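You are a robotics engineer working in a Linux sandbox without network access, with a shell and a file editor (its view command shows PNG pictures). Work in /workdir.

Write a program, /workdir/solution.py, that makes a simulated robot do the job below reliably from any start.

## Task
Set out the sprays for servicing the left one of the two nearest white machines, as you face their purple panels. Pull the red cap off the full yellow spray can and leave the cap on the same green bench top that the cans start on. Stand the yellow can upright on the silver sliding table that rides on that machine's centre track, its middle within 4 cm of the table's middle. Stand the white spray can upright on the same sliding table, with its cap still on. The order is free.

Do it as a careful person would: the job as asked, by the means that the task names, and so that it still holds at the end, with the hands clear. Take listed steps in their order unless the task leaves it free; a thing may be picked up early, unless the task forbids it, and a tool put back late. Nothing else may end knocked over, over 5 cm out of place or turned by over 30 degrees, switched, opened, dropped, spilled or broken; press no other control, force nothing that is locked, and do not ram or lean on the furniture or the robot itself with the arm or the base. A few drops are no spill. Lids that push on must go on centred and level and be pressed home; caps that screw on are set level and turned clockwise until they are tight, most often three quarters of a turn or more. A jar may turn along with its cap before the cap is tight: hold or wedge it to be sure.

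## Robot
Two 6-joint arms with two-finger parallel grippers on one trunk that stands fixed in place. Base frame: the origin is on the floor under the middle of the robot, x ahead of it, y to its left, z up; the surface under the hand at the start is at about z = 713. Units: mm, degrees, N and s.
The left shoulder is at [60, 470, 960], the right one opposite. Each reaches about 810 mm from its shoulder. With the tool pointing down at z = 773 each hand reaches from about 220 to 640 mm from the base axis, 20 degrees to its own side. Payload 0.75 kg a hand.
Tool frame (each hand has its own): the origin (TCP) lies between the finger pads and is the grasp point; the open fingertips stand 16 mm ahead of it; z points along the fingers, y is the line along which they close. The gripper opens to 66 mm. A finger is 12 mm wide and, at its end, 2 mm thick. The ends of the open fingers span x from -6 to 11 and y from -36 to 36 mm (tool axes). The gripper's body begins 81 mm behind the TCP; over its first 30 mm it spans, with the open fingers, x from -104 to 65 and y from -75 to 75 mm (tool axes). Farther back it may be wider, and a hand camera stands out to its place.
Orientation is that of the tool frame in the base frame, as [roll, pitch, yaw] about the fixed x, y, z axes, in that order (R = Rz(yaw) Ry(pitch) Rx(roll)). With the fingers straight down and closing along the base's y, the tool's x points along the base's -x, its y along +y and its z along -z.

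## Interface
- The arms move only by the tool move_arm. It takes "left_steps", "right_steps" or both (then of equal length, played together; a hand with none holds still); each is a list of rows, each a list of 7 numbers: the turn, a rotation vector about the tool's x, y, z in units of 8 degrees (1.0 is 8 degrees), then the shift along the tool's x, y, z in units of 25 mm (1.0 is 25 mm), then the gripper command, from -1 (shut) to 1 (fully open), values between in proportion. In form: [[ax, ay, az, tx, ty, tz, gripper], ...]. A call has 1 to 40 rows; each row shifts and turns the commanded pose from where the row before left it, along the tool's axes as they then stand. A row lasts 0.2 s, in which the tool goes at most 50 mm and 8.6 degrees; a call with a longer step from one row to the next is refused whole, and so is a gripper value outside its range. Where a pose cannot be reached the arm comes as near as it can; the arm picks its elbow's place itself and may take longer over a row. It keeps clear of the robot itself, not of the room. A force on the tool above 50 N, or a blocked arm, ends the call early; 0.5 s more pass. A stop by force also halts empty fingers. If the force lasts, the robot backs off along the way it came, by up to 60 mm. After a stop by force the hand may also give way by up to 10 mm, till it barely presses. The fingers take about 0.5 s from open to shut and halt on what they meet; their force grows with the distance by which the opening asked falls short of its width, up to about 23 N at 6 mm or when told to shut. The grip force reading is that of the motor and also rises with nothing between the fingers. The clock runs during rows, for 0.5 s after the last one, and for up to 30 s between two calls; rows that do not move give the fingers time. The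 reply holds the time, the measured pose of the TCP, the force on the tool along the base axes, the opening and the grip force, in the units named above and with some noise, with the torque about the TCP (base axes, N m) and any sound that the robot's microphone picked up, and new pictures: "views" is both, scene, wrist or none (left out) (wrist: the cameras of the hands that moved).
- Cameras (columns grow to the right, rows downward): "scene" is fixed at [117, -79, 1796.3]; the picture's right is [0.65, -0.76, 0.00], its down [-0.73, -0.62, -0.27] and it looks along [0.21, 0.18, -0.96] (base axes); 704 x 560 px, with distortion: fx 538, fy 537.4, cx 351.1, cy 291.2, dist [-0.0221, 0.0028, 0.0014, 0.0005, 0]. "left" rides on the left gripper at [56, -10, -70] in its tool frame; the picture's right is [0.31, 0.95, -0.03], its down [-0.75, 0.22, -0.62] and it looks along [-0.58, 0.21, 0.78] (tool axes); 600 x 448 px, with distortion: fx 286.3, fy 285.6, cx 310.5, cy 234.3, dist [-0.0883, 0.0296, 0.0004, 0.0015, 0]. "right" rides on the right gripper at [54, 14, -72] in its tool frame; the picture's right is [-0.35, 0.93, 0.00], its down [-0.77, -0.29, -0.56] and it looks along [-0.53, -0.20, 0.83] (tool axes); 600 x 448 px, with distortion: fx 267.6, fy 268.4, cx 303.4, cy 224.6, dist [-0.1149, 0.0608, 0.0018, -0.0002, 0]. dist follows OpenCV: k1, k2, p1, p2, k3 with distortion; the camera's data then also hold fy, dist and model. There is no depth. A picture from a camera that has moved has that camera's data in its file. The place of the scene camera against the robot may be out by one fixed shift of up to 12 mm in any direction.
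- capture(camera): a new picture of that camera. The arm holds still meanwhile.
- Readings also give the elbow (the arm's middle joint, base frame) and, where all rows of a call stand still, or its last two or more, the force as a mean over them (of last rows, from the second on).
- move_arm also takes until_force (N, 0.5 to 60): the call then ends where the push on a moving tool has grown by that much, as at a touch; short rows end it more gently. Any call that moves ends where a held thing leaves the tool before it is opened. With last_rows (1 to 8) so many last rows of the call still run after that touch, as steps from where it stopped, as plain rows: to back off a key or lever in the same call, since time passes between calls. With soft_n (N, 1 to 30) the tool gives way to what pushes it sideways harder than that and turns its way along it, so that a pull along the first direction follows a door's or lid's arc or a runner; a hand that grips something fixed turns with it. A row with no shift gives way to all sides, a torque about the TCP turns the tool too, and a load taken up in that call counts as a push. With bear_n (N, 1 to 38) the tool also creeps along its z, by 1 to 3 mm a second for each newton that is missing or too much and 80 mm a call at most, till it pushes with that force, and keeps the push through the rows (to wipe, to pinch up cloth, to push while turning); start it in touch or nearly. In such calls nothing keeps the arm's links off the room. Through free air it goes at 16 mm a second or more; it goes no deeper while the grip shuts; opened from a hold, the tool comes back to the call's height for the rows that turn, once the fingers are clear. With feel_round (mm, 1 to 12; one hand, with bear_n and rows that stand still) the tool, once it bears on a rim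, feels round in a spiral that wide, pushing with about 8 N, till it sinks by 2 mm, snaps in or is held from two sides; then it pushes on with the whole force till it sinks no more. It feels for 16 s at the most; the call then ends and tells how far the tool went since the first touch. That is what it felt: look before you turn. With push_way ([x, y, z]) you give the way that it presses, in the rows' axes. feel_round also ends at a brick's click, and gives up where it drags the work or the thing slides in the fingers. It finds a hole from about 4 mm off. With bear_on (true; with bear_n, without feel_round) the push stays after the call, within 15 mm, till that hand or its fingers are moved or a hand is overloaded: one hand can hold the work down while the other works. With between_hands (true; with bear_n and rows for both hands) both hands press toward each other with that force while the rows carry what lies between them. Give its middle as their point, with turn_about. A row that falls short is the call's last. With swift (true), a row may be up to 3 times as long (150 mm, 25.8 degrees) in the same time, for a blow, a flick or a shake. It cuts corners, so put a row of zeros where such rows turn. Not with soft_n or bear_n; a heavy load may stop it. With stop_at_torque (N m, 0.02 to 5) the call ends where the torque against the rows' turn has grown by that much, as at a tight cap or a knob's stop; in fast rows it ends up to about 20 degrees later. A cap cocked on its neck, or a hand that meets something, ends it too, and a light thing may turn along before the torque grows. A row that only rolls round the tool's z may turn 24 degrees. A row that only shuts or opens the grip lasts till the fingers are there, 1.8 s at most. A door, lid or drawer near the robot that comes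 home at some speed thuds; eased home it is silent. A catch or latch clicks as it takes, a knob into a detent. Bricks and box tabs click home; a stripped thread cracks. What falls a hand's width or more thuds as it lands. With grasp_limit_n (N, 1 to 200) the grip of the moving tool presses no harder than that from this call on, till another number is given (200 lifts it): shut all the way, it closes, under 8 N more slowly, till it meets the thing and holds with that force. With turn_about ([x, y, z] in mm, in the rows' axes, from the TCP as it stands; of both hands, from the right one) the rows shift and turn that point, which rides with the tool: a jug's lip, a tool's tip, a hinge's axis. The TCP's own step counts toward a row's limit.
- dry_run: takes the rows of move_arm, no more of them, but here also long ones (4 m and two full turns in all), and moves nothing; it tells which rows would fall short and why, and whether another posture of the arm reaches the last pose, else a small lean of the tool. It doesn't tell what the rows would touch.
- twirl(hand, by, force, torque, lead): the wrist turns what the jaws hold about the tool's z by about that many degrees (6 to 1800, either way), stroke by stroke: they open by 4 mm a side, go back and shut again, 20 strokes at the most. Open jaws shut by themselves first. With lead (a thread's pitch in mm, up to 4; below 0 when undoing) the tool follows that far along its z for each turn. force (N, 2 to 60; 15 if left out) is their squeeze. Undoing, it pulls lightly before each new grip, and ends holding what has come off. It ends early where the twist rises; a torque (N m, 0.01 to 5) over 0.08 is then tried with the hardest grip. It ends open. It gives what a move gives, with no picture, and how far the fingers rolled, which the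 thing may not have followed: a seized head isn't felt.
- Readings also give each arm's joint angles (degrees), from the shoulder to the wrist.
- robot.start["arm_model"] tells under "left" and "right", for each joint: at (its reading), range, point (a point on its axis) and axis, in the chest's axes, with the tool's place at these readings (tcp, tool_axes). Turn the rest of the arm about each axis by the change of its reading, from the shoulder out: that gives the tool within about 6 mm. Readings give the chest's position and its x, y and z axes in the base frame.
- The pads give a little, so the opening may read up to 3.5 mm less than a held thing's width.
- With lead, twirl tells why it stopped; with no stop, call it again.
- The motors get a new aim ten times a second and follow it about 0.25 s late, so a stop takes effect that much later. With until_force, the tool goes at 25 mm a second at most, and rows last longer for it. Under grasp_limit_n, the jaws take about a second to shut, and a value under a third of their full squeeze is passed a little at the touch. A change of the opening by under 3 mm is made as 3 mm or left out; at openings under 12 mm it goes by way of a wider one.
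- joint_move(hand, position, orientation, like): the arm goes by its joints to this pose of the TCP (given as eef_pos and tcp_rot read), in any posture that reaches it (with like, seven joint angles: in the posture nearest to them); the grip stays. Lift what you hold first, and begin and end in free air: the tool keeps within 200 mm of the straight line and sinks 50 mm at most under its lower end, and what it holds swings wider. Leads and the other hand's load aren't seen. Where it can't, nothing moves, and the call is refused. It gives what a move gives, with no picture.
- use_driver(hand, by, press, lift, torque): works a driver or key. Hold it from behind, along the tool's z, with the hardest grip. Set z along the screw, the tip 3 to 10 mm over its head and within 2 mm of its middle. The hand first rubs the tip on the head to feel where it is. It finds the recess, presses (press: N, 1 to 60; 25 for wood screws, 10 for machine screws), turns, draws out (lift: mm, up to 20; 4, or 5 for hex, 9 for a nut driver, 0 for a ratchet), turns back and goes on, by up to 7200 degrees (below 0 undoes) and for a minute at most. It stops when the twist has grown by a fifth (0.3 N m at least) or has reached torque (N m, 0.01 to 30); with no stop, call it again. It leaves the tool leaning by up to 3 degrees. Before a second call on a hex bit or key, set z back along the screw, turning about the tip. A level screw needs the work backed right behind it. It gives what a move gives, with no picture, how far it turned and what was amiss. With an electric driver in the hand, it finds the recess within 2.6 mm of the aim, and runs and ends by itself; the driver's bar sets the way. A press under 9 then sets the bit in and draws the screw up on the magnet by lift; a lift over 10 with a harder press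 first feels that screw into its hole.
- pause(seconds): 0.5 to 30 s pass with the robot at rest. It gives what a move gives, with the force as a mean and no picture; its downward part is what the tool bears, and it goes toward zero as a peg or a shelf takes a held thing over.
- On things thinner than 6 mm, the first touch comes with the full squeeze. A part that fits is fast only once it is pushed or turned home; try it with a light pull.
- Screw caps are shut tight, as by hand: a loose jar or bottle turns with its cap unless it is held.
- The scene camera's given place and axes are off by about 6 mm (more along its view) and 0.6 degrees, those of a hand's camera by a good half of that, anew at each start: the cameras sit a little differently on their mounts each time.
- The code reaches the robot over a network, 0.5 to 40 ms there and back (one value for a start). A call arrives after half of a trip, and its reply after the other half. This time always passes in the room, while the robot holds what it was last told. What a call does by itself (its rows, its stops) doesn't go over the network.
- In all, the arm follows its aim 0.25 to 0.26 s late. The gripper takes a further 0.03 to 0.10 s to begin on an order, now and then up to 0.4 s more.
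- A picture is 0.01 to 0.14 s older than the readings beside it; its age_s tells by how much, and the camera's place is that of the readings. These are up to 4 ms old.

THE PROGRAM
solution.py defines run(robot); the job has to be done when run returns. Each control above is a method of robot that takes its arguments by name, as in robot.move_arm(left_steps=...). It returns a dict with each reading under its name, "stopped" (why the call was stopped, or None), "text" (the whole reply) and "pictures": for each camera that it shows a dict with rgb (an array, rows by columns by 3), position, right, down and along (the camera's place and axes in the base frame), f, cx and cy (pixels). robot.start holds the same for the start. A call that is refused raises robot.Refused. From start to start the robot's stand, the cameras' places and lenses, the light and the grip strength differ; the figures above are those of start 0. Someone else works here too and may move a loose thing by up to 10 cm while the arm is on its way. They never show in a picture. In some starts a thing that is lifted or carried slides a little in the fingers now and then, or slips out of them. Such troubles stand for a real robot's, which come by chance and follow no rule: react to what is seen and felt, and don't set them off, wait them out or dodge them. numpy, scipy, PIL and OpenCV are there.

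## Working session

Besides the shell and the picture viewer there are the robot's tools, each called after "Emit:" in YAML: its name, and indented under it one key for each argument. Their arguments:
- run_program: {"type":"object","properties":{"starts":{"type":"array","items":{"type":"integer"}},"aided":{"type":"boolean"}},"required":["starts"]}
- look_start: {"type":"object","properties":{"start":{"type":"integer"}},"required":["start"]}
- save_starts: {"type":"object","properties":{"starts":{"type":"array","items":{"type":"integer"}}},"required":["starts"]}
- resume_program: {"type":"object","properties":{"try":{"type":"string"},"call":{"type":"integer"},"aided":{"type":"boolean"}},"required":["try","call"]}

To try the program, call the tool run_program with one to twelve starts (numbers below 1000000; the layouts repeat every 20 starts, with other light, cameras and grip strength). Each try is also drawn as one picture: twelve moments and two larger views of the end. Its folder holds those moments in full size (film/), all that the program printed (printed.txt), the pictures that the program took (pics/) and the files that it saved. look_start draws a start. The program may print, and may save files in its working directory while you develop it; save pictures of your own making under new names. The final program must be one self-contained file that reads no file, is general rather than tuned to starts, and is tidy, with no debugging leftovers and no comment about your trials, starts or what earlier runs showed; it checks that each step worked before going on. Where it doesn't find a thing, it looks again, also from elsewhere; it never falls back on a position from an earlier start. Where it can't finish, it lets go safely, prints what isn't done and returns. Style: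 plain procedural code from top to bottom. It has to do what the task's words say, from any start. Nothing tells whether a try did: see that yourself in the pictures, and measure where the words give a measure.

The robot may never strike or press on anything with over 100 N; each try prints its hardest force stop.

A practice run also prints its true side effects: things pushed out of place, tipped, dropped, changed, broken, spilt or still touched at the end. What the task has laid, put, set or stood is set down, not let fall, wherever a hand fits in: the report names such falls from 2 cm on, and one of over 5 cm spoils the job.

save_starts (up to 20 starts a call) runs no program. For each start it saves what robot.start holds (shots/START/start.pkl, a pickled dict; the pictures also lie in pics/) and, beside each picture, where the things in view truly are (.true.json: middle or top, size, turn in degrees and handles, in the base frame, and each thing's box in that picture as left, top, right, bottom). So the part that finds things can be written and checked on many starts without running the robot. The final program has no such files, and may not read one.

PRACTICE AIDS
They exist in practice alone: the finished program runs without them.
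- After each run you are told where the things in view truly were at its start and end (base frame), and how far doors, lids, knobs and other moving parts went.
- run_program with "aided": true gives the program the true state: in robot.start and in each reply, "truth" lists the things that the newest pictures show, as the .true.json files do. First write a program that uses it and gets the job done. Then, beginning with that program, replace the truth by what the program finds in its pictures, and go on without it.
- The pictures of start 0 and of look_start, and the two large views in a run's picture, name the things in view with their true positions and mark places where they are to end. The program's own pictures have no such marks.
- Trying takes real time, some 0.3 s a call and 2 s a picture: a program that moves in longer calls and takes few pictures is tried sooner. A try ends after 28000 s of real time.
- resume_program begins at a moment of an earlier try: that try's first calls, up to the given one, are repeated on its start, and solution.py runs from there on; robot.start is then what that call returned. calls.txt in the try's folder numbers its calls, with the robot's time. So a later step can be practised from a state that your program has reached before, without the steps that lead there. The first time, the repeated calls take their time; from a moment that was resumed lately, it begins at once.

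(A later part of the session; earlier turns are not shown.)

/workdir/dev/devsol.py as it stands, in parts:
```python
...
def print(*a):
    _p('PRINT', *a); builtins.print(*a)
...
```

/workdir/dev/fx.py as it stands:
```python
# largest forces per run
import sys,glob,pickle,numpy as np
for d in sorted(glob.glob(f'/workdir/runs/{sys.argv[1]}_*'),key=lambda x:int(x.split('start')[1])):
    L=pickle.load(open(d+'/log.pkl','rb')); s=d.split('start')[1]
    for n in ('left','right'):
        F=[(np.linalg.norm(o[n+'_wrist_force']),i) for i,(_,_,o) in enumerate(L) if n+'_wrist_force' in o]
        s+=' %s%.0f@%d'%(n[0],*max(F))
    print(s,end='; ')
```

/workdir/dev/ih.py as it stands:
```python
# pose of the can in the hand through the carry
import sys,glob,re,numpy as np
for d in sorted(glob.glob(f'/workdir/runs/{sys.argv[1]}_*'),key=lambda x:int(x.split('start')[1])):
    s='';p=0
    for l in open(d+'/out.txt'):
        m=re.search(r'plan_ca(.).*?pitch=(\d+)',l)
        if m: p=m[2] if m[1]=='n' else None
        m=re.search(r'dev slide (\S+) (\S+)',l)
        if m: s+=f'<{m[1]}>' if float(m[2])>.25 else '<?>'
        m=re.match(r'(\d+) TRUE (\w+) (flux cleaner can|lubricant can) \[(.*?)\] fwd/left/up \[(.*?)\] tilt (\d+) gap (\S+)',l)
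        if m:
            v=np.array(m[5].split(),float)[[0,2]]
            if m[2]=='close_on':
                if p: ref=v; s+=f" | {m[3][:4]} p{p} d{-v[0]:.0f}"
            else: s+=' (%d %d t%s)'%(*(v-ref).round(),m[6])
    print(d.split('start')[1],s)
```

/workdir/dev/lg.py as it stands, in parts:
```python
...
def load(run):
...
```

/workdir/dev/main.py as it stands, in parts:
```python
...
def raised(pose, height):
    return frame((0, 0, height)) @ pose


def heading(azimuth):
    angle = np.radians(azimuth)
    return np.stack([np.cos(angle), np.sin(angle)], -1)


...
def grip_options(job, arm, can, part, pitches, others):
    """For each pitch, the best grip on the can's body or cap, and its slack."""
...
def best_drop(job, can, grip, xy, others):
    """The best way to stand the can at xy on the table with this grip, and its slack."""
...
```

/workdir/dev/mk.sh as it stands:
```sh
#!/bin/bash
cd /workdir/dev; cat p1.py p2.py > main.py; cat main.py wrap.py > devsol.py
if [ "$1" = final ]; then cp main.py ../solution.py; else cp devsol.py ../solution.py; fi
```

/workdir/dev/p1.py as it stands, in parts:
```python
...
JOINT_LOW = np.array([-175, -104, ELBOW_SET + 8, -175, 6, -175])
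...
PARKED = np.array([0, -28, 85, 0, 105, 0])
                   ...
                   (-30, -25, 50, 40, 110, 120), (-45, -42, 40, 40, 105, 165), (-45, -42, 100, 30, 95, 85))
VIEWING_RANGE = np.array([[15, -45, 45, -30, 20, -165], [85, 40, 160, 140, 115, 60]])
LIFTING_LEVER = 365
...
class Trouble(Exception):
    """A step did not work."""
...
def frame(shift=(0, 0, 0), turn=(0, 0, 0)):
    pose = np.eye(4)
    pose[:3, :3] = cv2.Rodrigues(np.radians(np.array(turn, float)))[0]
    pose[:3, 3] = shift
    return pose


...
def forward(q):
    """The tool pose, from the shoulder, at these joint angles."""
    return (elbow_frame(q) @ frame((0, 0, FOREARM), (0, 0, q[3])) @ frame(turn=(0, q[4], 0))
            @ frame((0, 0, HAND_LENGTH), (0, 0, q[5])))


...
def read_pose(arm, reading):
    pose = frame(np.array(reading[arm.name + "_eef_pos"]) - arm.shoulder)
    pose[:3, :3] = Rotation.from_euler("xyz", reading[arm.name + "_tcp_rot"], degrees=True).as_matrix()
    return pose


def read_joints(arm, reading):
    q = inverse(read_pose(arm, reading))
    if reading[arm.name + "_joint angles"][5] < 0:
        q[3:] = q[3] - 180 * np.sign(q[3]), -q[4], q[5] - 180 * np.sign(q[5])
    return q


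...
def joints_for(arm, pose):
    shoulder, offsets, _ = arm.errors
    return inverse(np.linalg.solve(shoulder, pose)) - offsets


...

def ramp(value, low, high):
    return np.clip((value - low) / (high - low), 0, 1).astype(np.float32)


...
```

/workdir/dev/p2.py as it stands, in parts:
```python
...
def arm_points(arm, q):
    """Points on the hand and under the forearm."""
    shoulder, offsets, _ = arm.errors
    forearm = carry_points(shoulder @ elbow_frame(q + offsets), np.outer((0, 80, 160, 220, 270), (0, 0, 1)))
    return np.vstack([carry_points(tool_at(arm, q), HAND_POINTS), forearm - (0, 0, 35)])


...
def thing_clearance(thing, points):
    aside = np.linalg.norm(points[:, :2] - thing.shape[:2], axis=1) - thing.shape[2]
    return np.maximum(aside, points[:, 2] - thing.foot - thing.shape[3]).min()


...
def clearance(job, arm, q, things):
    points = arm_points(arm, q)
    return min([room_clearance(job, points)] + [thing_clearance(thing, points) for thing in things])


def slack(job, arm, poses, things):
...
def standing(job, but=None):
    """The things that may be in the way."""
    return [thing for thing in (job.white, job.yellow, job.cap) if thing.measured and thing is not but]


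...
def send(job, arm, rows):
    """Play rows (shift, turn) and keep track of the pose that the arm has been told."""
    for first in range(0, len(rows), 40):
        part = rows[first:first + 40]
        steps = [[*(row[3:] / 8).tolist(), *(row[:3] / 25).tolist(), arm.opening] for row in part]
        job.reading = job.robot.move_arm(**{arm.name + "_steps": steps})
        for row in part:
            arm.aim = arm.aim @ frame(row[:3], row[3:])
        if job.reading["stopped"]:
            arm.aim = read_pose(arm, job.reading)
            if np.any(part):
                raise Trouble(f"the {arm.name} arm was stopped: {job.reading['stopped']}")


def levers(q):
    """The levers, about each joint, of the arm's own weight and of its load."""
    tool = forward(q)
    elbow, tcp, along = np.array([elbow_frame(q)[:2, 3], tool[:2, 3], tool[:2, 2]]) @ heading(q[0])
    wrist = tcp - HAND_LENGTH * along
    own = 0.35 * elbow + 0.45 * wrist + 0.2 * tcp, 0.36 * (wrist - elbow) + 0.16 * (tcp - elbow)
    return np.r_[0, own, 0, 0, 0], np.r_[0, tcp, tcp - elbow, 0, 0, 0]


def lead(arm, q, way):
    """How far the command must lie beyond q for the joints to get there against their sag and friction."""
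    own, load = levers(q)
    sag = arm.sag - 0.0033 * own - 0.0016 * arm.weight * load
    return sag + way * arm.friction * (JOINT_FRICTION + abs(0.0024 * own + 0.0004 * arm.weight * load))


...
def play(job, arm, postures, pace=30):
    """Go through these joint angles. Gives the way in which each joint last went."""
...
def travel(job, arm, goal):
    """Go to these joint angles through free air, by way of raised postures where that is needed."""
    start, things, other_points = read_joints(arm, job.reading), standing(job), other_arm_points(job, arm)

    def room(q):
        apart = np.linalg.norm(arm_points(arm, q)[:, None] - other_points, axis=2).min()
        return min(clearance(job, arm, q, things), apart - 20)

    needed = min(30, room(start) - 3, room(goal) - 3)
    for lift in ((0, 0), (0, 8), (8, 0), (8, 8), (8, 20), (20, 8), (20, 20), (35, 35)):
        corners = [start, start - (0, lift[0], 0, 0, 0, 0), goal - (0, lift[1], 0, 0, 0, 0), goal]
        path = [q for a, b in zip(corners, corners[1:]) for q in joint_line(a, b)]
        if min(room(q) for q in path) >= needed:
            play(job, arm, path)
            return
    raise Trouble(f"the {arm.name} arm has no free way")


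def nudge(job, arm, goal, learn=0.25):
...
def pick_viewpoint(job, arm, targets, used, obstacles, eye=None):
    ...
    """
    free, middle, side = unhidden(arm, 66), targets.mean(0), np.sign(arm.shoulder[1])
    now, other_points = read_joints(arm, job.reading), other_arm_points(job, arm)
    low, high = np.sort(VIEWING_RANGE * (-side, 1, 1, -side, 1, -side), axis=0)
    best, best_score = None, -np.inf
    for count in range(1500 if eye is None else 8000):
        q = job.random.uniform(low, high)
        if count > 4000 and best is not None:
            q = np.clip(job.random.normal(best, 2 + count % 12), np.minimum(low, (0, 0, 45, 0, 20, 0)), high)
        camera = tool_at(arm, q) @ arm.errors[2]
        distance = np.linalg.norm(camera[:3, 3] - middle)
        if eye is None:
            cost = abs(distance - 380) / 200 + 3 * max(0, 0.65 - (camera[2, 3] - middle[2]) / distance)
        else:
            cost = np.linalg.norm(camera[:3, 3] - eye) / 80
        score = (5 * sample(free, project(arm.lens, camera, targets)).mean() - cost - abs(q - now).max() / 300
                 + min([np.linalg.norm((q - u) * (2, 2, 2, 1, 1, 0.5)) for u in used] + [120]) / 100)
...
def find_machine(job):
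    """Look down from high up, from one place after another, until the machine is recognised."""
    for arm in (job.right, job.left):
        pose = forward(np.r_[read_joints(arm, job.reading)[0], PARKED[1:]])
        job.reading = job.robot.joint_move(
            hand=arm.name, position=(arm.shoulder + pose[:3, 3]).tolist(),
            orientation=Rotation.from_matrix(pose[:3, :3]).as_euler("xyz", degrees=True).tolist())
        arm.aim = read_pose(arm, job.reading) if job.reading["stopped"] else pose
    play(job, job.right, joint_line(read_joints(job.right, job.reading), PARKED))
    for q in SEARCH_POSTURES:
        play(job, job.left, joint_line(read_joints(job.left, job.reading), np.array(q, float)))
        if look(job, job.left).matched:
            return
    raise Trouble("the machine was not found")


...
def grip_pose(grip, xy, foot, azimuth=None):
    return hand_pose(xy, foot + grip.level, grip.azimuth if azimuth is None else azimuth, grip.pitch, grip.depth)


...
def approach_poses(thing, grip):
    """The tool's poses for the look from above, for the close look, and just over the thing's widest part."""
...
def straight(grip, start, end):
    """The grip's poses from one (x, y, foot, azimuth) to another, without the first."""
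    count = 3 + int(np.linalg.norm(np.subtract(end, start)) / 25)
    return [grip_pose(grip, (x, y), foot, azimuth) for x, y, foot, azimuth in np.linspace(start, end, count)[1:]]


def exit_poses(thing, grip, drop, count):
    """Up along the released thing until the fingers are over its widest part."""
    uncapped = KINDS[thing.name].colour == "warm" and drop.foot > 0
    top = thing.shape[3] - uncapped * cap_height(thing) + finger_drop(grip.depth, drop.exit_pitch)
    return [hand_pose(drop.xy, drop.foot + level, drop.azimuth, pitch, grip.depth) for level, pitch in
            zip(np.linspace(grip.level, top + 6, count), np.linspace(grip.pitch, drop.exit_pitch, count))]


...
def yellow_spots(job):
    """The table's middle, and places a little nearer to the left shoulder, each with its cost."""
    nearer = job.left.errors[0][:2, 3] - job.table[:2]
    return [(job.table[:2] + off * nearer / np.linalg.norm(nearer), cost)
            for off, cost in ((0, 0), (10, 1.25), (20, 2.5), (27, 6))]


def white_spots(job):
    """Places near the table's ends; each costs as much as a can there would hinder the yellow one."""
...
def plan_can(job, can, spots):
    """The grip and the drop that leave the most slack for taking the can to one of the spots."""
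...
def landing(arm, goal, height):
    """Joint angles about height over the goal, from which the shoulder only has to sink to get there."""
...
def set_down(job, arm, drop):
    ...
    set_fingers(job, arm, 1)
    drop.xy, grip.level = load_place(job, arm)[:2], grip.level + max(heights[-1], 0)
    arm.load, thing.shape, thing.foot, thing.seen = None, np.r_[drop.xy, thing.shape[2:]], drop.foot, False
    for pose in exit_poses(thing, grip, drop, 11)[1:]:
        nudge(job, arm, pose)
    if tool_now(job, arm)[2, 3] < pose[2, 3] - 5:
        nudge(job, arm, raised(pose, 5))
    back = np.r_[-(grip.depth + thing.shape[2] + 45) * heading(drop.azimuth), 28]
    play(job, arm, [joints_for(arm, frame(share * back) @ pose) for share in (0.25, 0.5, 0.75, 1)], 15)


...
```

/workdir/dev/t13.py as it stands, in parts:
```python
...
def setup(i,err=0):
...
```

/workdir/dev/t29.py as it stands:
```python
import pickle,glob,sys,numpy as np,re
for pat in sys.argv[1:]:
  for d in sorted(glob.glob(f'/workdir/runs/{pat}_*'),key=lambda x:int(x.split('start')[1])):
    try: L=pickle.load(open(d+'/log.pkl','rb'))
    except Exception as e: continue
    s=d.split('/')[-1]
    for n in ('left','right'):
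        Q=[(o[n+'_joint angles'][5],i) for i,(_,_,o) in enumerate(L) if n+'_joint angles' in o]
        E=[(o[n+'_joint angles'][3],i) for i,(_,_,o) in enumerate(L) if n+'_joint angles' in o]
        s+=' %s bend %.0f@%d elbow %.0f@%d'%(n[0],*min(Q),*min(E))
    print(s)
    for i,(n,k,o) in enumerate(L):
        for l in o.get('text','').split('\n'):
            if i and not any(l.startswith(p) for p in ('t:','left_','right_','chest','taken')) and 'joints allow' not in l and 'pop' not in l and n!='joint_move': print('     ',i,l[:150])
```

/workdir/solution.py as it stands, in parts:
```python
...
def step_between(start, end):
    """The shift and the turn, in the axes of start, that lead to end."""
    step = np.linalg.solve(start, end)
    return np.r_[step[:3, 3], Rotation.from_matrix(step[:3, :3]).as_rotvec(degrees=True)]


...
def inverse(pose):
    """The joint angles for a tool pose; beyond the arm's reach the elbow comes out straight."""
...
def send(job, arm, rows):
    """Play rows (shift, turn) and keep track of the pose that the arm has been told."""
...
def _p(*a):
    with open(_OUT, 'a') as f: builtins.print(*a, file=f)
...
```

```bash
cd /workdir/dev && cp p1.py p1_v3.py && cp p2.py p2_v3.py && python - <<'E'
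s=open('p2.py').read()
def rep(a,b):
    global s
    assert s.count(a)==1,(a,s.count(a)); s=s.replace(a,b)
rep('''                raise Trouble(f"the {arm.name} arm was stopped: {job.reading['stopped']}")

''','''                raise Trouble(f"the {arm.name} arm was stopped: {job.reading['stopped']}")
        elif "out of reach" in job.reading["text"]:
            q = read_joints(arm, job.reading)
            arm.aim = forward(q + lead(arm, q, 0))
            if np.any(part):
                raise Trouble(f"the {arm.name} arm fell short")


def jump(job, arm, q):
    """Go by the joints, which unlike rows also works from a straight wrist."""
    pose, side = forward(q), -np.sign(arm.shoulder[1])
    job.reading = job.robot.joint_move(
        hand=arm.name, position=(arm.shoulder + pose[:3, 3]).tolist(),
        orientation=Rotation.from_matrix(pose[:3, :3]).as_euler("xyz", degrees=True).tolist(),
        like=np.insert(q * (side, 1, 1, side, 1, side), 2, 0).tolist())
    arm.aim = read_pose(arm, job.reading) if job.reading["stopped"] else pose

''')
rep('''        if min(room(q) for q in path) >= needed:
            play(job, arm, path)
''','''        if min(room(q) for q in path) >= needed:
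            if start[4] < JOINT_LOW[4]:
                path = [q for q in path[:-1] if q[4] > 15] + [goal]
                jump(job, arm, path[0])
            play(job, arm, path)
''')
rep('''        pose = forward(np.r_[read_joints(arm, job.reading)[0], PARKED[1:]])
        job.reading = job.robot.joint_move(
            hand=arm.name, position=(arm.shoulder + pose[:3, 3]).tolist(),
            orientation=Rotation.from_matrix(pose[:3, :3]).as_euler("xyz", degrees=True).tolist())
        arm.aim = read_pose(arm, job.reading) if job.reading["stopped"] else pose
''','''        jump(job, arm, np.r_[read_joints(arm, job.reading)[0], PARKED[1:]])
''')
rep('''    play(job, arm, [joints_for(arm, frame(share * back) @ pose) for share in (0.25, 0.5, 0.75, 1)], 15)
''','''    paths = [[joints_for(arm, frame(share * back) @ pose @ frame(turn=(0, share * dip, 0)))
              for share in (0.25, 0.5, 0.75, 1)] for dip in (0, 10, 20)]
    play(job, arm, max(paths, key=lambda path: min(20, *(q[4] for q in path))), 15)
''')
rep("np.minimum(low, (0, 0, 45, 0, 20, 0)), high)","low, high)")
open('p2.py','w').write(s)
E
./mk.sh; cat t28.py; cat force.py; cat mkf.py
```

```text
from t13 import *
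for i in map(int,sys.argv[1:]):
    job=setup(i); out=f'{i:2d}'
    for can in (job.white,job.yellow):
        grip,drop=M.plan_can(job,can,M.white_spots(job) if can is job.white else M.yellow_spots(job))
        rd=dict(job.reading)
        for arm,q in ((job.left,M.joints_for(job.left,M.grip_pose(grip,grip.lift_at,20))),(job.right,M.PARKED)):
            P=M.forward(q); rd[arm.name+'_eef_pos']=P[:3,3]+arm.shoulder; rd[arm.name+'_tcp_rot']=Ro.from_matrix(P[:3,:3]).as_euler('xyz',degrees=True)
        job.reading=rd
        level=drop.foot+38
        way=[NS(shape=np.r_[xy,75,level+can.shape[3]+60],foot=0) for xy in (can.shape[:2],*np.linspace(grip.lift_at,drop.xy,5))]
        stops=M.column_points(grip.lift_at,0,20+can.shape[3])
        q=M.pick_viewpoint(job,job.right,stops,[],M.standing(job),np.r_[grip.lift_at+360*M.heading(-35),job.table[2]+240])
        cam=M.tool_at(job.right,q)@job.right.errors[2]; d=cam[:2,3]-grip.lift_at
        out+=f" | {M.sample(M.unhidden(job.right,66),M.project(job.right.lens,cam,stops)).mean():.2f} {q.round().astype(int) if can is job.yellow else ''} {np.degrees(np.arctan2(d[1],d[0]))-grip.azimuth:.0f}"
        can.shape[:2]=drop.xy; can.foot=drop.foot
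    print(out,flush=True)
# ======== forced troubles
def _once(name, nth, cond, before=None, after=None):
    f = globals()[name]; n = [0]
    def g(*a, **k):
        hit = False
        if cond(*a): n[0] += 1; hit = n[0] == nth
        if hit: _p(len(_LOG) - 1, 'FORCE', name)
        if hit and before: before(*a)
        o = f(*a, **k)
        if hit and after: o = after(*a)
        return o
    globals()[name] = g
def _drop(job, arm, *a):
    set_fingers(job, arm, 1); T = tool_now(job, arm)
    for h in range(10, 110, 10): nudge(job, arm, raised(T, h))
    set_fingers(job, arm, -1); check_load(job, arm)
def _short_drop(job, drop): drop.xy = job.table[:2] - 52 * heading(drop.azimuth)
def _loose(job, arm, *a):
    set_fingers(job, arm, 1); set_fingers(job, arm, -1)
def _scenario(k):
    if k == 'A':
        _once('measure_slide', 1, lambda job, v: job.left.load is job.yellow, before=lambda *a: (_ for _ in ()).throw(Trouble('forced')))
        _once('carry', 1, lambda job, arm, *a: arm.load is job.white, after=_drop)
    if k == 'B':
        _once('move_to_table', 1, lambda job, d: job.left.load is job.yellow, before=_short_drop)
    if k == 'D':
        _once('holds', 1, lambda job, arm: arm is job.right, before=_loose)
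_run2 = run
def run(robot):
    k = _SC.get(tuple(robot.start['left_eef_pos'])[:2]) or min(_SC.items(), key=lambda e: np.linalg.norm(np.subtract(e[0], robot.start['left_eef_pos'][:2])))[1]
    builtins.print('scenario', k); _scenario(k); _run2(robot)
import sys,tl
sc={tuple(tl.shot(int(a[1:]))['left_eef_pos'][:2]):a[0] for a in sys.argv[1:]}
open('../solution.py','w').write(open('devsol.py').read()+f'\n_SC={sc}\n'+open('force.py').read()); print(sc)
```

```bash
cd /workdir/dev && sed -i 's/VIEWING_RANGE = np.array(\[\[15, /VIEWING_RANGE = np.array([[0, /' p1.py && ./mk.sh && cat pic.py && python pic.py 023_start70:54 023_start70:166 023_start58:184 023_start66:187
```

```text
import pickle,sys,mont
ims=[];C={}
for a in sys.argv[1:]:
    run,i=a.split(':'); L=C.setdefault(run,pickle.load(open(f'/workdir/runs/{run}/log.pkl','rb')))
    ims.append(list(L[int(i)][2]['pictures'].values())[0]['rgb'][...,::-1].copy())
mont.mont(ims,'/workdir/v/a.png',min(3,len(ims)),500)
```

View /workdir/v/a.png

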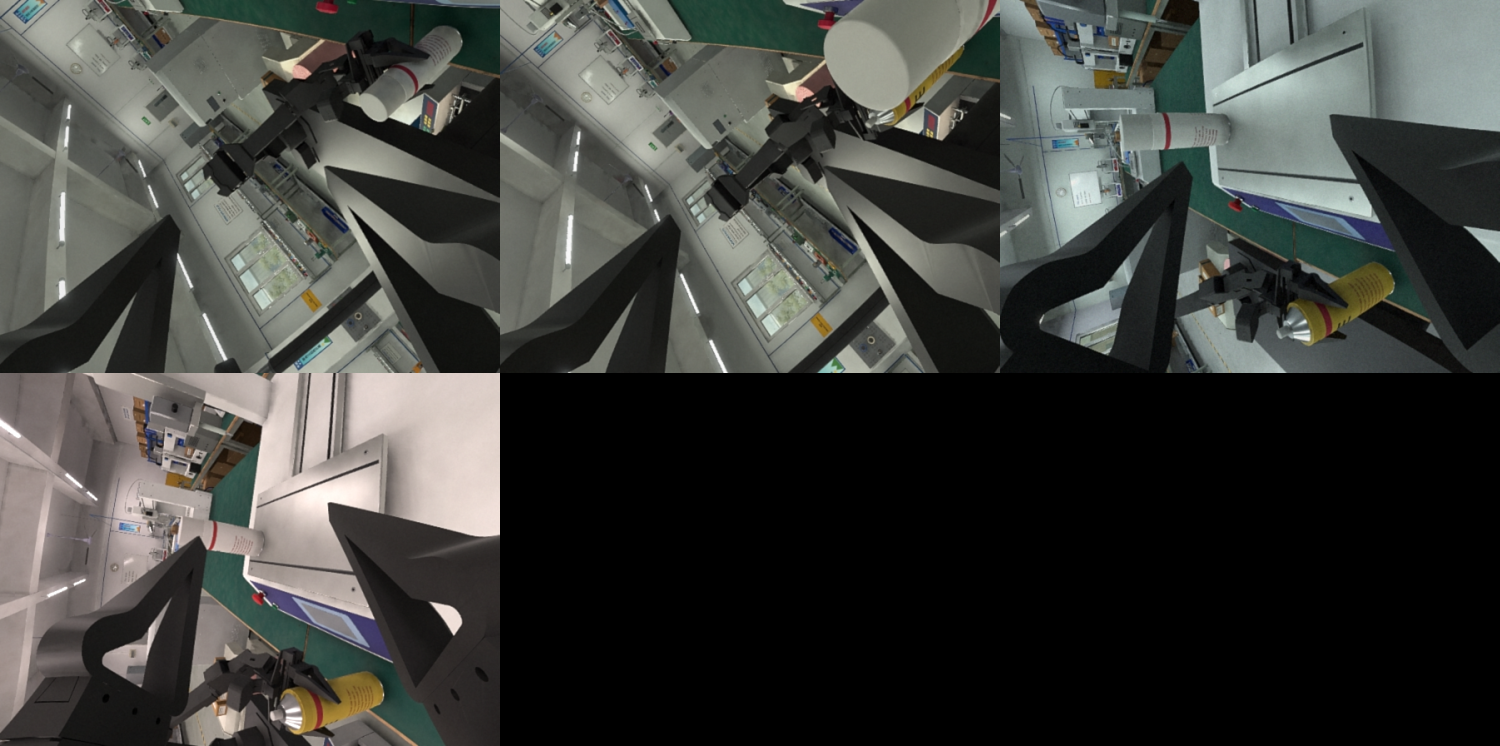

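```bash
cd /workdir/dev && python - <<'E'
s=open('p2.py').read()
def rep(a,b):
    global s
    assert s.count(a)==1,(a,s.count(a)); s=s.replace(a,b)
rep('''            points = arm_points(arm, q)
            if (points[:-5, 2].min() > 330 * job.scale and clearance(job, arm, q, obstacles) > 60
                    and np.linalg.norm(points[:, None] - other_points, axis=2).min() > 100):
''','''            points, sight = arm_points(arm, q), np.linspace(camera[:3, 3], middle, 20)[:12]
            if (points[:-5, 2].min() > 330 * job.scale and clearance(job, arm, q, obstacles) > 60
                    and np.linalg.norm(points[:, None] - other_points, axis=2).min() > 100
                    and all(thing_clearance(thing, sight) > 20 for thing in standing(job))):
''')
open('p2.py','w').write(s)
E
./mk.sh; sed -i 's/{np.degrees(np.arctan2(d\[1\],d\[0\]))-grip.azimuth:.0f}"/{np.degrees(np.arctan2(d[1],d[0]))-grip.azimuth:.0f} d{np.linalg.norm(d):.0f} z{cam[2,3]:.0f} drag{np.linalg.norm(grip.lift_at-can.shape[:2]):.0f}"/' t28.py; (python t28.py 0 2 7 8 9 10 11 12 15 17 > /tmp/a.txt &  python t28.py 19 1 3 4 5 6 13 14 16 18 > /tmp/b.txt; wait; cat /tmp/a.txt /tmp/b.txt)
```

```text
 0 | 1.00  55 d360 z432 drag0 | 1.00 [  29   22   67   22   56 -158] 75 d358 z429 drag80
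 2 | 1.00  -5 d347 z427 drag0 | 1.00 [  26   30   51   18   69 -165] 51 d352 z420 drag100
 7 | 1.00  44 d359 z434 drag0 | 1.00 [10 40 45 66 93 60] 53 d353 z453 drag100
 8 | 1.00  43 d359 z427 drag0 | 1.00 [  22   27   58   31   63 -165] 52 d370 z417 drag120
 9 | 1.00  55 d357 z430 drag0 | 1.00 [16 40 53 66 80 60] 55 d328 z443 drag80
10 | 1.00  45 d357 z426 drag60 | 1.00 [  28   26   57   -8   78 -127] 27 d374 z453 drag200
11 | 1.00  45 d359 z430 drag0 | 1.00 [  29   31   45    3   90 -111] 47 d357 z437 drag160
12 | 1.00  45 d364 z432 drag0 | 1.00 [  26   21   68   21   54 -159] 55 d362 z430 drag80
15 | 1.00  40 d360 z433 drag20 | 1.00 [  23   31   47   14   70 -151] 46 d380 z434 drag180
17 | 1.00  44 d357 z429 drag0 | 1.00 [  25   33   46   12   74 -154] 53 d373 z430 drag140
19 | 1.00  48 d357 z437 drag0 | 1.00 [11 38 49 66 86 60] 48 d334 z449 drag120
 1 | 1.00  -32 d352 z451 drag0 | 1.00 [  10   31   45   75  103 -163] 45 d337 z409 drag60
 3 | 1.00  -25 d321 z440 drag0 | 1.00 [  18   29   45   56   91 -165] 31 d307 z411 drag140
 4 | 1.00  36 d334 z447 drag0 | 1.00 [  11   29   45   78  105 -164] 44 d321 z423 drag100
 5 | 1.00  -16 d340 z452 drag0 | 1.00 [  14   25   45   57  100 -163] 43 d327 z434 drag120
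 6 | 1.00  6 d333 z450 drag0 | 1.00 [  20   32   45   60   82 -163] 31 d337 z406 drag80
13 | 1.00  20 d318 z456 drag0 | 1.00 [  14   24   45   62  101 -149] 36 d297 z411 drag0
14 | 1.00  -41 d319 z470 drag0 | 1.00 [  23   30   45   36   55 -165] 52 d351 z437 drag120
16 | 1.00  -5 d364 z454 drag0 | 1.00 [  25   24   45   13   72 -162] 55 d357 z455 drag140
18 | 1.00  -17 d345 z446 drag0 | 1.00 [  24   19   50   18   68 -148] 52 d336 z454 drag100
```

```bash
cd /workdir/dev && grep -n "sight = \|def jump\|dip" p2.py && cat > t31.py <<'E'
# min wrist bend / elbow along approach, lift, carry, landing, exit, retreat with a perfect kinematic robot
from t13 import *
def phases(job,arm,can,grip,drop):
    J=lambda P:[M.joints_for(arm,p) for p in P]
    _,close,over=M.approach_poses(can,grip); goal=M.grip_pose(grip,can.shape[:2],can.foot); level=drop.foot+38
    ph={}
    ph['appr']=J([close]+[M.raised(p,over[2,3]+15-p[2,3]) for p in (close,over)]+[M.raised(goal,h) for h in np.linspace(over[2,3]-goal[2,3],0,8)])
    a,b,c,d=(*can.shape[:2],5,grip.azimuth),(*grip.lift_at,20,grip.azimuth),(*grip.lift_at,level,grip.azimuth),(*drop.xy,level,drop.azimuth)
    ph['lift']=J(M.straight(grip,a,b)+M.straight(grip,b,c))
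    g=M.grip_pose(grip,drop.xy,drop.foot,drop.azimuth)
    ph['carry']=J(M.straight(grip,c,d)[:-1])+[M.landing(arm,g,30)]
    g2=NS(**vars(grip)); g2.level+=30
    ph['slid']=J(M.straight(g2,b,c)+M.straight(g2,c,d)[:-1])+[M.landing(arm,M.grip_pose(g2,drop.xy,drop.foot,drop.azimuth),30)]
    E=M.exit_poses(can,grip,drop,11); ph['exit']=J(E); pose=E[-1]
    back=np.r_[-(grip.depth+can.shape[2]+45)*M.heading(drop.azimuth),28]
    paths=[J([M.frame(s*back)@pose@M.frame(turn=(0,s*dip,0)) for s in (.25,.5,.75,1)]) for dip in (0,10,20)]
    ph['back']=max(paths,key=lambda path:min(20,*(q[4] for q in path)))
    s=''
    for k,Q in ph.items():
        Q=np.array(Q); st=abs(np.diff(Q,axis=0)).max()
        if Q[:,4].min()<12 or Q[:,2].min()<21 or st>35: s+=f' {k}(b{Q[:,4].min():.0f} e{Q[:,2].min():.0f} s{st:.0f})'
    return s
for err in map(int,sys.argv[1:]):
  for i in range(20):
    job=setup(i,err); out=''
    try:
      for can in (job.white,job.yellow):
        g,d=M.plan_can(job,can,M.white_spots(job) if can is job.white else M.yellow_spots(job))
        s=phases(job,job.left,can,g,d)
        if s: out+=f' | {can.name[0]} p{g.pitch} e{d.exit_pitch}'+s
        can.shape[:2]=d.xy; can.foot=d.foot
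    except M.Trouble as e: out+=str(e)
    if out: print(err,i,out,flush=True)
E
(python t31.py 0 1 2 > /tmp/a.txt & python t31.py 3 4 5 > /tmp/b.txt; wait; cat /tmp/a.txt /tmp/b.txt)
```

```text
83:def jump(job, arm, q):
215:            points, sight = arm_points(arm, q), np.linspace(camera[:3, 3], middle, 20)[:12]
340:    sight = (camera_pose(view, job.calibration) - tool)[:2, 3]
665:    paths = [[joints_for(arm, frame(share * back) @ pose @ frame(turn=(0, share * dip, 0)))
666:              for share in (0.25, 0.5, 0.75, 1)] for dip in (0, 10, 20)]
1 5  | y p13 e0 slid(b25 e10 s22)
2 5  | y p13 e0 slid(b27 e11 s19)
3 16  | y p8 e0 carry(b11 e43 s28)
4 5 the left hand cannot take the yellow can to the table
4 10  | y p18 e5 appr(b11 e63 s37)
```

```bash
cd /workdir/dev && cat > t32.py <<'E'
from t13 import *
for i in map(int,sys.argv[1].split(',')):
 for err in map(int,sys.argv[2:]):
  job=setup(i,err); np.set_printoptions(precision=1,suppress=True,linewidth=200)
  g,d=M.plan_can(job,job.white,M.white_spots(job)); job.white.shape[:2]=d.xy; job.white.foot=d.foot
  s=f'{i} e{err} {job.calibration[6:18]} W{d.xy.round()}'
  for pm,g in M.grip_options(job,job.left,job.yellow,'body',(8,13,18),[job.white]):
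    s+=f' | p{g.pitch} {pm:.0f}: '+' '.join('%.0f'%M.best_drop(job,job.yellow,g,xy,[job.white])[0] for xy,c in M.yellow_spots(job))
  print(s,flush=True)
E
(python t32.py 5 0 1 2 3 4 5 6 > /tmp/a.txt & python t32.py 5 7 8 9 10 11 12 13 > /tmp/b.txt; wait; cat /tmp/a.txt /tmp/b.txt); for d in ../runs/02[123]_*; do grep -E "look \( left.*rms" $d/out.txt | tail -1 | sed -E 's/.*\] \[(.*)\] \[.*/\1/'; done | python -c "
import sys,numpy as np
A=np.array([l.split() for l in sys.stdin],float); np.set_printoptions(precision=1,suppress=True,linewidth=200); print(A.mean(0)); print(A.std(0)); print(abs(A).max(0))"
```

```text
5 e0 [0. 0. 0. 0. 0. 0. 0. 0. 0. 0. 0. 0.] W[-33. 138.] | p8 21: -2 -1 1 2 | p13 20: -3 -2 1 2 | p18 18: -3 -3 -3 -0
5 e1 [-0.5 10.5 12.6 -0.  -0.1  0.1  0.1  0.9  1.6  1.2  2.3 -3.1] W[-33. 138.] | p8 19: -2 -1 1 2 | p13 18: -4 -2 0 2 | p18 17: -4 -4 -3 1
5 e2 [-3.  12.6 12.6  0.2  0.2 -0.   0.7  1.2  0.1  3.1  0.7  1.8] W[-33. 138.] | p8 19: -1 -1 1 2 | p13 18: -3 -1 0 2 | p18 17: -3 -3 -3 -1
5 e3 [12.6 -7.5  8.8  0.1  0.2 -0.1 -1.2  0.1  1.1 -0.4 -0.1  0.7] W[ 17. 138.] | p8 22: 4 6 7 6 | p13 21: 3 6 8 9 | p18 20: -4 4 7 8
5 e4 [ 1.4 12.6 -8.5 -0.  -0.6 -0.1 -1.  -0.2  1.3  0.2  2.5  0.2] W[-33. 138.] | p8 18: -4 -2 -2 -0 | p13 17: -4 -4 -3 -1 | p18 16: -4 -4 -4 -4
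5 e5 [ 10.7 -10.5   3.5  -0.6  -0.1  -0.    0.7  -0.7   0.7  -2.   -1.4  -2.3] W[  0. 138.] | p8 23: 3 6 8 7 | p13 22: 2 5 7 8 | p18 20: -3 2 5 7
5 e6 [  9.4 -11.8  -4.2  -0.   -0.3  -0.1   1.   -0.7   1.1  -0.9  -0.4   1.1] W[  0. 138.] | p8 22: -0 4 6 8 | p13 21: -1 4 6 8 | p18 20: -4 -2 4 6
5 e7 [ 8.3 -6.4  3.7  0.1 -0.   0.   0.  -0.3  0.7 -1.7 -0.1  1.7] W[  0. 138.] | p8 22: 0 4 7 7 | p13 21: -0 4 6 7 | p18 20: -3 0 5 6
5 e8 [-3.  -3.2 -6.1 -0.  -0.  -0.  -1.3  1.1 -1.6  3.1  0.4  2.2] W[-33. 138.] | p8 21: -3 -1 1 3 | p13 20: -3 -2 1 2 | p18 19: -3 -3 -3 -2
5 e9 [-10.7   5.8   1.5   0.1  -0.    0.   -1.2   1.4   1.1  -3.1  -0.9  -0.3] W[-17. 138.] | p8 19: -4 -2 -2 1 | p13 18: -4 -4 -2 1 | p18 16: -4 -4 -4 -4
5 e10 [-6.  -1.5 -4.9 -0.1  0.4 -0.  -0.5  1.6 -1.6 -1.3  1.7 -1.1] W[-33. 138.] | p8 21: -3 -1 -1 1 | p13 20: -3 -2 -2 1 | p18 18: -3 -3 -3 -3
5 e11 [ 2.9 -3.1 -9.4  0.2  0.  -0.  -0.2 -0.3  0.6  2.1 -2.5  0.2] W[-33. 138.] | p8 21: -2 -1 1 2 | p13 19: -3 -2 1 2 | p18 18: -3 -3 -3 -1
5 e12 [ 2.8  1.3 -1.3  0.1 -0.4 -0.  -0.5  0.3  0.5  0.4  3.1 -0.5] W[-33. 138.] | p8 20: -2 -1 1 2 | p13 19: -3 -2 1 2 | p18 18: -3 -3 -3 -1
5 e13 [-12.6  -9.9  -1.3  -0.3  -0.1   0.    0.8   0.    0.1   2.2   2.3  -1.5] W[-33. 138.] | p8 21: -3 -1 -1 1 | p13 20: -3 -2 -1 1 | p18 18: -3 -3 -3 -3
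[ 0.4 -0.   0.1 -0.1  0.   0.   0.2 -0.  -0.1 -1.1 -0.1  1.   1.4 -0.3 -0.3]
[3.1 2.1 1.2 0.3 0.3 0.  0.7 0.4 0.3 2.6 1.6 2.1 2.1 2.7 4.2]
[ 6.5  4.   2.9  0.7  0.8  0.   1.2  1.1  0.9  6.   4.   5.5  4.8  6.  10.3]
```

```bash
cd /workdir/dev && sed -i 's/(20, 2.5), (27, 6))\]/(20, 2.5), (27, 6), (32, 12))]/' p2.py && ./mk.sh && sed -i 's/for dip in (0, 10, 20)\]/for dip in ((-3,) if thing is job.yellow else (0,))]/' ../solution.py && grep -n "for dip" ../solution.py
```

```text
1240:              for share in (0.25, 0.5, 0.75, 1)] for dip in ((-3,) if thing is job.yellow else (0,))]
```

Emit:
run_program:
  starts: [66,46]
  aided: true

```text
start 66: the program ran to its end; ended at 363 s after 237 calls; force stops 0; side effects: none; picture: runs/024_start66/film.png
truly, at the start (base frame, mm): lubricant can middle [420.0, 37.0, 889.0], turned -94.0 degrees; first finished robot table middle [734.0, 199.0, 969.0], slid to 0.0 (shut 0.0, open 300.0); flux cleaner can middle [445.0, 207.0, 864.0], turned 172.0 degrees; can cap middle [445.0, 207.0, 942.0], turned 172.0 degrees; second finished robot emergency stop middle [463.0, -561.0, 917.0], slid to 0.0 (shut 0.0, open 8.0); can cap middle [420.0, 37.0, 993.0], turned -94.0 degrees; second finished robot start button middle [440.0, -558.0, 857.0], slid to -0.0 (shut 0.0, open 4.0)
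truly, at the end (base frame, mm): lubricant can middle [726.0, 204.0, 1096.0], turned -9.0 degrees; first finished robot table middle [735.0, 199.0, 969.0], slid to 0.0 (shut 0.0, open 300.0); flux cleaner can middle [723.0, 334.0, 1071.0], turned -144.0 degrees; second finished robot emergency stop middle [463.0, -561.0, 917.0], slid to 0.0 (shut 0.0, open 8.0); second finished robot start button middle [440.0, -558.0, 857.0], slid to -0.0 (shut 0.0, open 4.0); first finished robot emergency stop middle [575.0, 427.0, 917.0], slid to 0.0 (shut 0.0, open 8.0)
truly, parts that move: first finished robot table slides from 0 (shut) to 300 (open) mm: 0 at the start, 0 to 0 on the way, 0 at the end; second finished robot emergency stop slides from 0 (shut) to 8 (open) mm: 0 at the start, 0 to 0 on the way, 0 at the end; second finished robot start button slides from 0 (shut) to 4 (open) mm: -0 at the start, -0 to -0 on the way, -0 at the end; first finished robot emergency stop slides from 0 (shut) to 8 (open) mm: 0 at the start, 0 to 0 on the way, 0 at the end; first finished robot start button slides from 0 (shut) to 4 (open) mm: -0 at the start, -0 to -0 on the way, -0 at the end; first finished robot tool slide slides from 0 (shut) to 72 (open) mm: 0 at the start, 0 to 0 on the way, 0 at the end
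Done: both cans stand on the table, the cap on the bench.

start 46: the program ran to its end; ended at 358 s after 233 calls; force stops 0; side effects: none; picture: runs/024_start46/film.png
truly, at the start (base frame, mm): lubricant can middle [420.0, 37.0, 889.0], turned -94.0 degrees; first finished robot table middle [734.0, 199.0, 969.0], slid to 0.0 (shut 0.0, open 300.0); flux cleaner can middle [445.0, 207.0, 864.0], turned 172.0 degrees; second finished robot emergency stop middle [463.0, -561.0, 917.0], slid to 0.0 (shut 0.0, open 8.0); can cap middle [445.0, 207.0, 942.0], turned 172.0 degrees; can cap middle [420.0, 37.0, 993.0], turned -94.0 degrees; second finished robot start button middle [440.0, -558.0, 857.0], slid to -0.0 (shut 0.0, open 4.0)
truly, at the end (base frame, mm): lubricant can middle [721.0, 205.0, 1096.0], turned -17.0 degrees; first finished robot table middle [734.0, 199.0, 969.0], slid to 0.0 (shut 0.0, open 300.0); flux cleaner can middle [722.0, 334.0, 1071.0], turned -144.0 degrees; second finished robot emergency stop middle [463.0, -561.0, 917.0], slid to 0.0 (shut 0.0, open 8.0); second finished robot start button middle [440.0, -558.0, 857.0], slid to -0.0 (shut 0.0, open 4.0); first finished robot emergency stop middle [575.0, 427.0, 917.0], slid to 0.0 (shut 0.0, open 8.0)
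truly, parts that move: first finished robot table slides from 0 (shut) to 300 (open) mm: 0 at the start, 0 to 0 on the way, 0 at the end; second finished robot emergency stop slides from 0 (shut) to 8 (open) mm: 0 at the start, 0 to 0 on the way, 0 at the end; second finished robot start button slides from 0 (shut) to 4 (open) mm: -0 at the start, -0 to -0 on the way, -0 at the end; first finished robot emergency stop slides from 0 (shut) to 8 (open) mm: 0 at the start, 0 to 0 on the way, 0 at the end; first finished robot start button slides from 0 (shut) to 4 (open) mm: -0 at the start, -0 to -0 on the way, -0 at the end; first finished robot tool slide slides from 0 (shut) to 72 (open) mm: 0 at the start, 0 to 0 on the way, 0 at the end
Done: both cans stand on the table, the cap on the bench.
```

```bash
cd /workdir/dev && python t29.py 024; python - <<'E'
import pickle
for s in (66,46):
  L=pickle.load(open(f'/workdir/runs/024_start{s}/log.pkl','rb'))
  for i,(n,k,o) in enumerate(L):
    if n=='joint_move':
        print(s,i,k['hand'],[round(v) for v in k['like']],'from',L[i-1][2][k['hand']+'_joint angles'],'to',o[k['hand']+'_joint angles'],'next',L[i+1][2].get(k['hand']+'_joint angles'))
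E
python fx.py 024; python ih.py 024
```

```text
024_start46 l bend 9@222 elbow 32@221 r bend 28@170 elbow 44@186
024_start66 l bend 10@226 elbow 32@225 r bend 26@185 elbow 44@66
66 1 right [0, -28, 0, 85, 0, 105, 0] from [0.0, -19.4, 0.0, 91.0, 0.2, 108.9, -0.2] to [0.1, -26.7, 0.0, 85.9, 0.0, 105.5, -0.3] next [0.2, -26.7, 0.0, 85.8, -0.1, 105.5, -0.3]
66 2 left [49, -28, 0, 85, 0, 105, 0] from [48.9, 2.4, 0.0, 58.8, 0.2, 119.5, 48.8] to [48.8, -26.8, 0.0, 84.7, 0.1, 105.4, 0.2] next [48.9, -27.0, 0.0, 84.9, 0.0, 105.4, 0.2]
46 1 right [0, -28, 0, 85, 0, 105, 0] from [0.0, -19.4, 0.0, 91.0, 0.2, 108.9, -0.2] to [0.1, -26.9, 0.0, 85.8, 0.0, 105.2, 0.1] next [0.1, -26.9, 0.0, 85.8, 0.0, 105.2, 0.1]
46 2 left [49, -28, 0, 85, 0, 105, 0] from [49.0, 0.8, 0.0, 60.7, -0.2, 119.1, 48.8] to [49.0, -26.8, 0.0, 84.7, 0.0, 105.4, 0.4] next [49.0, -27.1, 0.0, 85.0, -0.1, 105.1, 0.2]
46 l30@216 r33@142; 66 l37@207 r29@145; 46  | flux p13 d29 (0 0 t0)<-3> (1 -1 t1)<-1> (4 -2 t4) | lubr p8 d28 (-1 0 t1)<-3> (0 0 t1)<-1> (5 -2 t4) (5 -2 t4)
66  | flux p8 d28 (-1 -1 t1)<-5> (0 0 t1)<-4> (3 -3 t4) | lubr p8 d27 (7 -20 t1)<25> (8 -20 t1)<-2> (7 -20 t1)<-8> (9 -24 t5) (9 -24 t5)
```

```bash
cd /workdir/dev && ./mk.sh && cat >> ../solution.py <<'E'
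_sd = set_down
def set_down(job, arm, drop):
    thing = arm.load
    _sd(job, arm, drop)
    if thing is not job.cap:
        q = read_joints(arm, job.reading); play(job, arm, [q - (0, 6, 0, 0, 0, 0)], 15)
        q = inverse(arm.aim); rows = []; aim = arm.aim
        for b in np.linspace(q[4], 1.0 if thing is job.yellow else -12, 12):
            g = forward(np.r_[q[:4], b, q[5]]); rows.append(step_between(aim, g)); aim = g
        send(job, arm, rows)
        _p(len(_LOG) - 1, 'FORCE', read_joints(arm, job.reading))
        if thing is job.yellow:
            try: send(job, arm, [np.array([-25., 0, 12, 0, 0, 0])] * 16)
            except Trouble as e: _p(len(_LOG) - 1, 'FORCE', e, read_joints(arm, job.reading)); raise
E
```

```text
(no output)
```

Emit:
run_program:
  starts: [66,41]
  aided: true

```text
start 66: the program ran to its end; ended at 921 s after 438 calls; force stops 0; side effects: stock can on the floor; stock can cap was pushed out of place; stock can cap came off; stock can was dropped, not set down; picture: runs/025_start66/film.png
truly, at the start (base frame, mm): lubricant can middle [420.0, 37.0, 889.0], turned -94.0 degrees; first finished robot table middle [734.0, 199.0, 969.0], slid to 0.0 (shut 0.0, open 300.0); flux cleaner can middle [445.0, 207.0, 864.0], turned 172.0 degrees; can cap middle [445.0, 207.0, 942.0], turned 172.0 degrees; second finished robot emergency stop middle [463.0, -561.0, 917.0], slid to 0.0 (shut 0.0, open 8.0); can cap middle [420.0, 37.0, 993.0], turned -94.0 degrees; second finished robot start button middle [440.0, -558.0, 857.0], slid to -0.0 (shut 0.0, open 4.0)
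truly, at the end (base frame, mm): lubricant can middle [713.0, 205.0, 1096.0], turned -17.0 degrees; first finished robot table middle [735.0, 199.0, 969.0], slid to 0.0 (shut 0.0, open 300.0); flux cleaner can middle [194.0, 292.0, 87.0], turned -165.0 degrees; second finished robot emergency stop middle [463.0, -561.0, 917.0], slid to 0.0 (shut 0.0, open 8.0); second finished robot start button middle [440.0, -558.0, 857.0], slid to -0.0 (shut 0.0, open 4.0); first finished robot emergency stop middle [575.0, 427.0, 917.0], slid to 0.0 (shut 0.0, open 8.0)
truly, parts that move: first finished robot table slides from 0 (shut) to 300 (open) mm: 0 at the start, 0 to 0 on the way, 0 at the end; second finished robot emergency stop slides from 0 (shut) to 8 (open) mm: 0 at the start, 0 to 0 on the way, 0 at the end; second finished robot start button slides from 0 (shut) to 4 (open) mm: -0 at the start, -0 to -0 on the way, -0 at the end; first finished robot emergency stop slides from 0 (shut) to 8 (open) mm: 0 at the start, 0 to 0 on the way, 0 at the end; first finished robot start button slides from 0 (shut) to 4 (open) mm: -0 at the start, -0 to -0 on the way, -0 at the end; first finished robot tool slide slides from 0 (shut) to 72 (open) mm: 0 at the start, 0 to 0 on the way, 0 at the end
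Trouble: the white can is not seen standing anywhere.
Trouble: the white can is not seen standing anywhere.
Trouble: the white can is not seen standing anywhere.
Trouble: the white can is not seen standing anywhere.
Trouble: the left arm fell short.
Done: both cans stand on the table, the cap on the bench.

start 41: the program ran to its end; ended at 342 s after 217 calls; force stops 0; side effects: none; picture: runs/025_start41/film.png
truly, at the start (base frame, mm): lubricant can middle [331.0, -59.0, 912.0], turned -94.0 degrees; first finished robot table middle [662.0, 116.0, 996.0], slid to 0.0 (shut 0.0, open 305.0); flux cleaner can middle [351.0, 116.0, 887.0], turned 172.0 degrees; second finished robot emergency stop middle [396.0, -659.0, 943.0], slid to 0.0 (shut 0.0, open 8.0); first finished robot emergency stop middle [497.0, 345.0, 943.0], slid to 0.0 (shut 0.0, open 8.0); second finished robot start button middle [372.0, -657.0, 881.0], slid to -0.0 (shut 0.0, open 4.0); first finished robot start button middle [473.0, 347.0, 881.0], slid to -0.0 (shut 0.0, open 4.0); can cap middle [351.0, 116.0, 965.0], turned 172.0 degrees; can cap middle [331.0, -59.0, 1016.0], turned -94.0 degrees
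truly, at the end (base frame, mm): lubricant can middle [649.0, 128.0, 1123.0], turned -20.0 degrees; first finished robot table middle [662.0, 116.0, 996.0], slid to 0.0 (shut 0.0, open 305.0); flux cleaner can middle [662.0, 259.0, 1097.0], turned -142.0 degrees; second finished robot emergency stop middle [396.0, -659.0, 943.0], slid to 0.0 (shut 0.0, open 8.0); first finished robot emergency stop middle [497.0, 345.0, 943.0], slid to 0.0 (shut 0.0, open 8.0); first finished robot start button middle [473.0, 347.0, 881.0], slid to -0.0 (shut 0.0, open 4.0); second finished robot start button middle [372.0, -657.0, 881.0], slid to -0.0 (shut 0.0, open 4.0); can cap middle [662.0, 259.0, 1175.0], turned -142.0 degrees
truly, parts that move: first finished robot table slides from 0 (shut) to 305 (open) mm: 0 at the start, 0 to 0 on the way, 0 at the end; second finished robot emergency stop slides from 0 (shut) to 8 (open) mm: 0 at the start, 0 to 0 on the way, 0 at the end; first finished robot emergency stop slides from 0 (shut) to 8 (open) mm: 0 at the start, 0 to 0 on the way, 0 at the end; second finished robot start button slides from 0 (shut) to 4 (open) mm: -0 at the start, -0 to -0 on the way, -0 at the end; first finished robot start button slides from 0 (shut) to 4 (open) mm: -0 at the start, -0 to -0 on the way, -0 at the end; first finished robot tool slide slides from 0 (shut) to 74 (open) mm: 0 at the start, 0 to 0 on the way, 0 at the end
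Trouble: the left arm fell short.
Done: both cans stand on the table, the cap on the bench.
```

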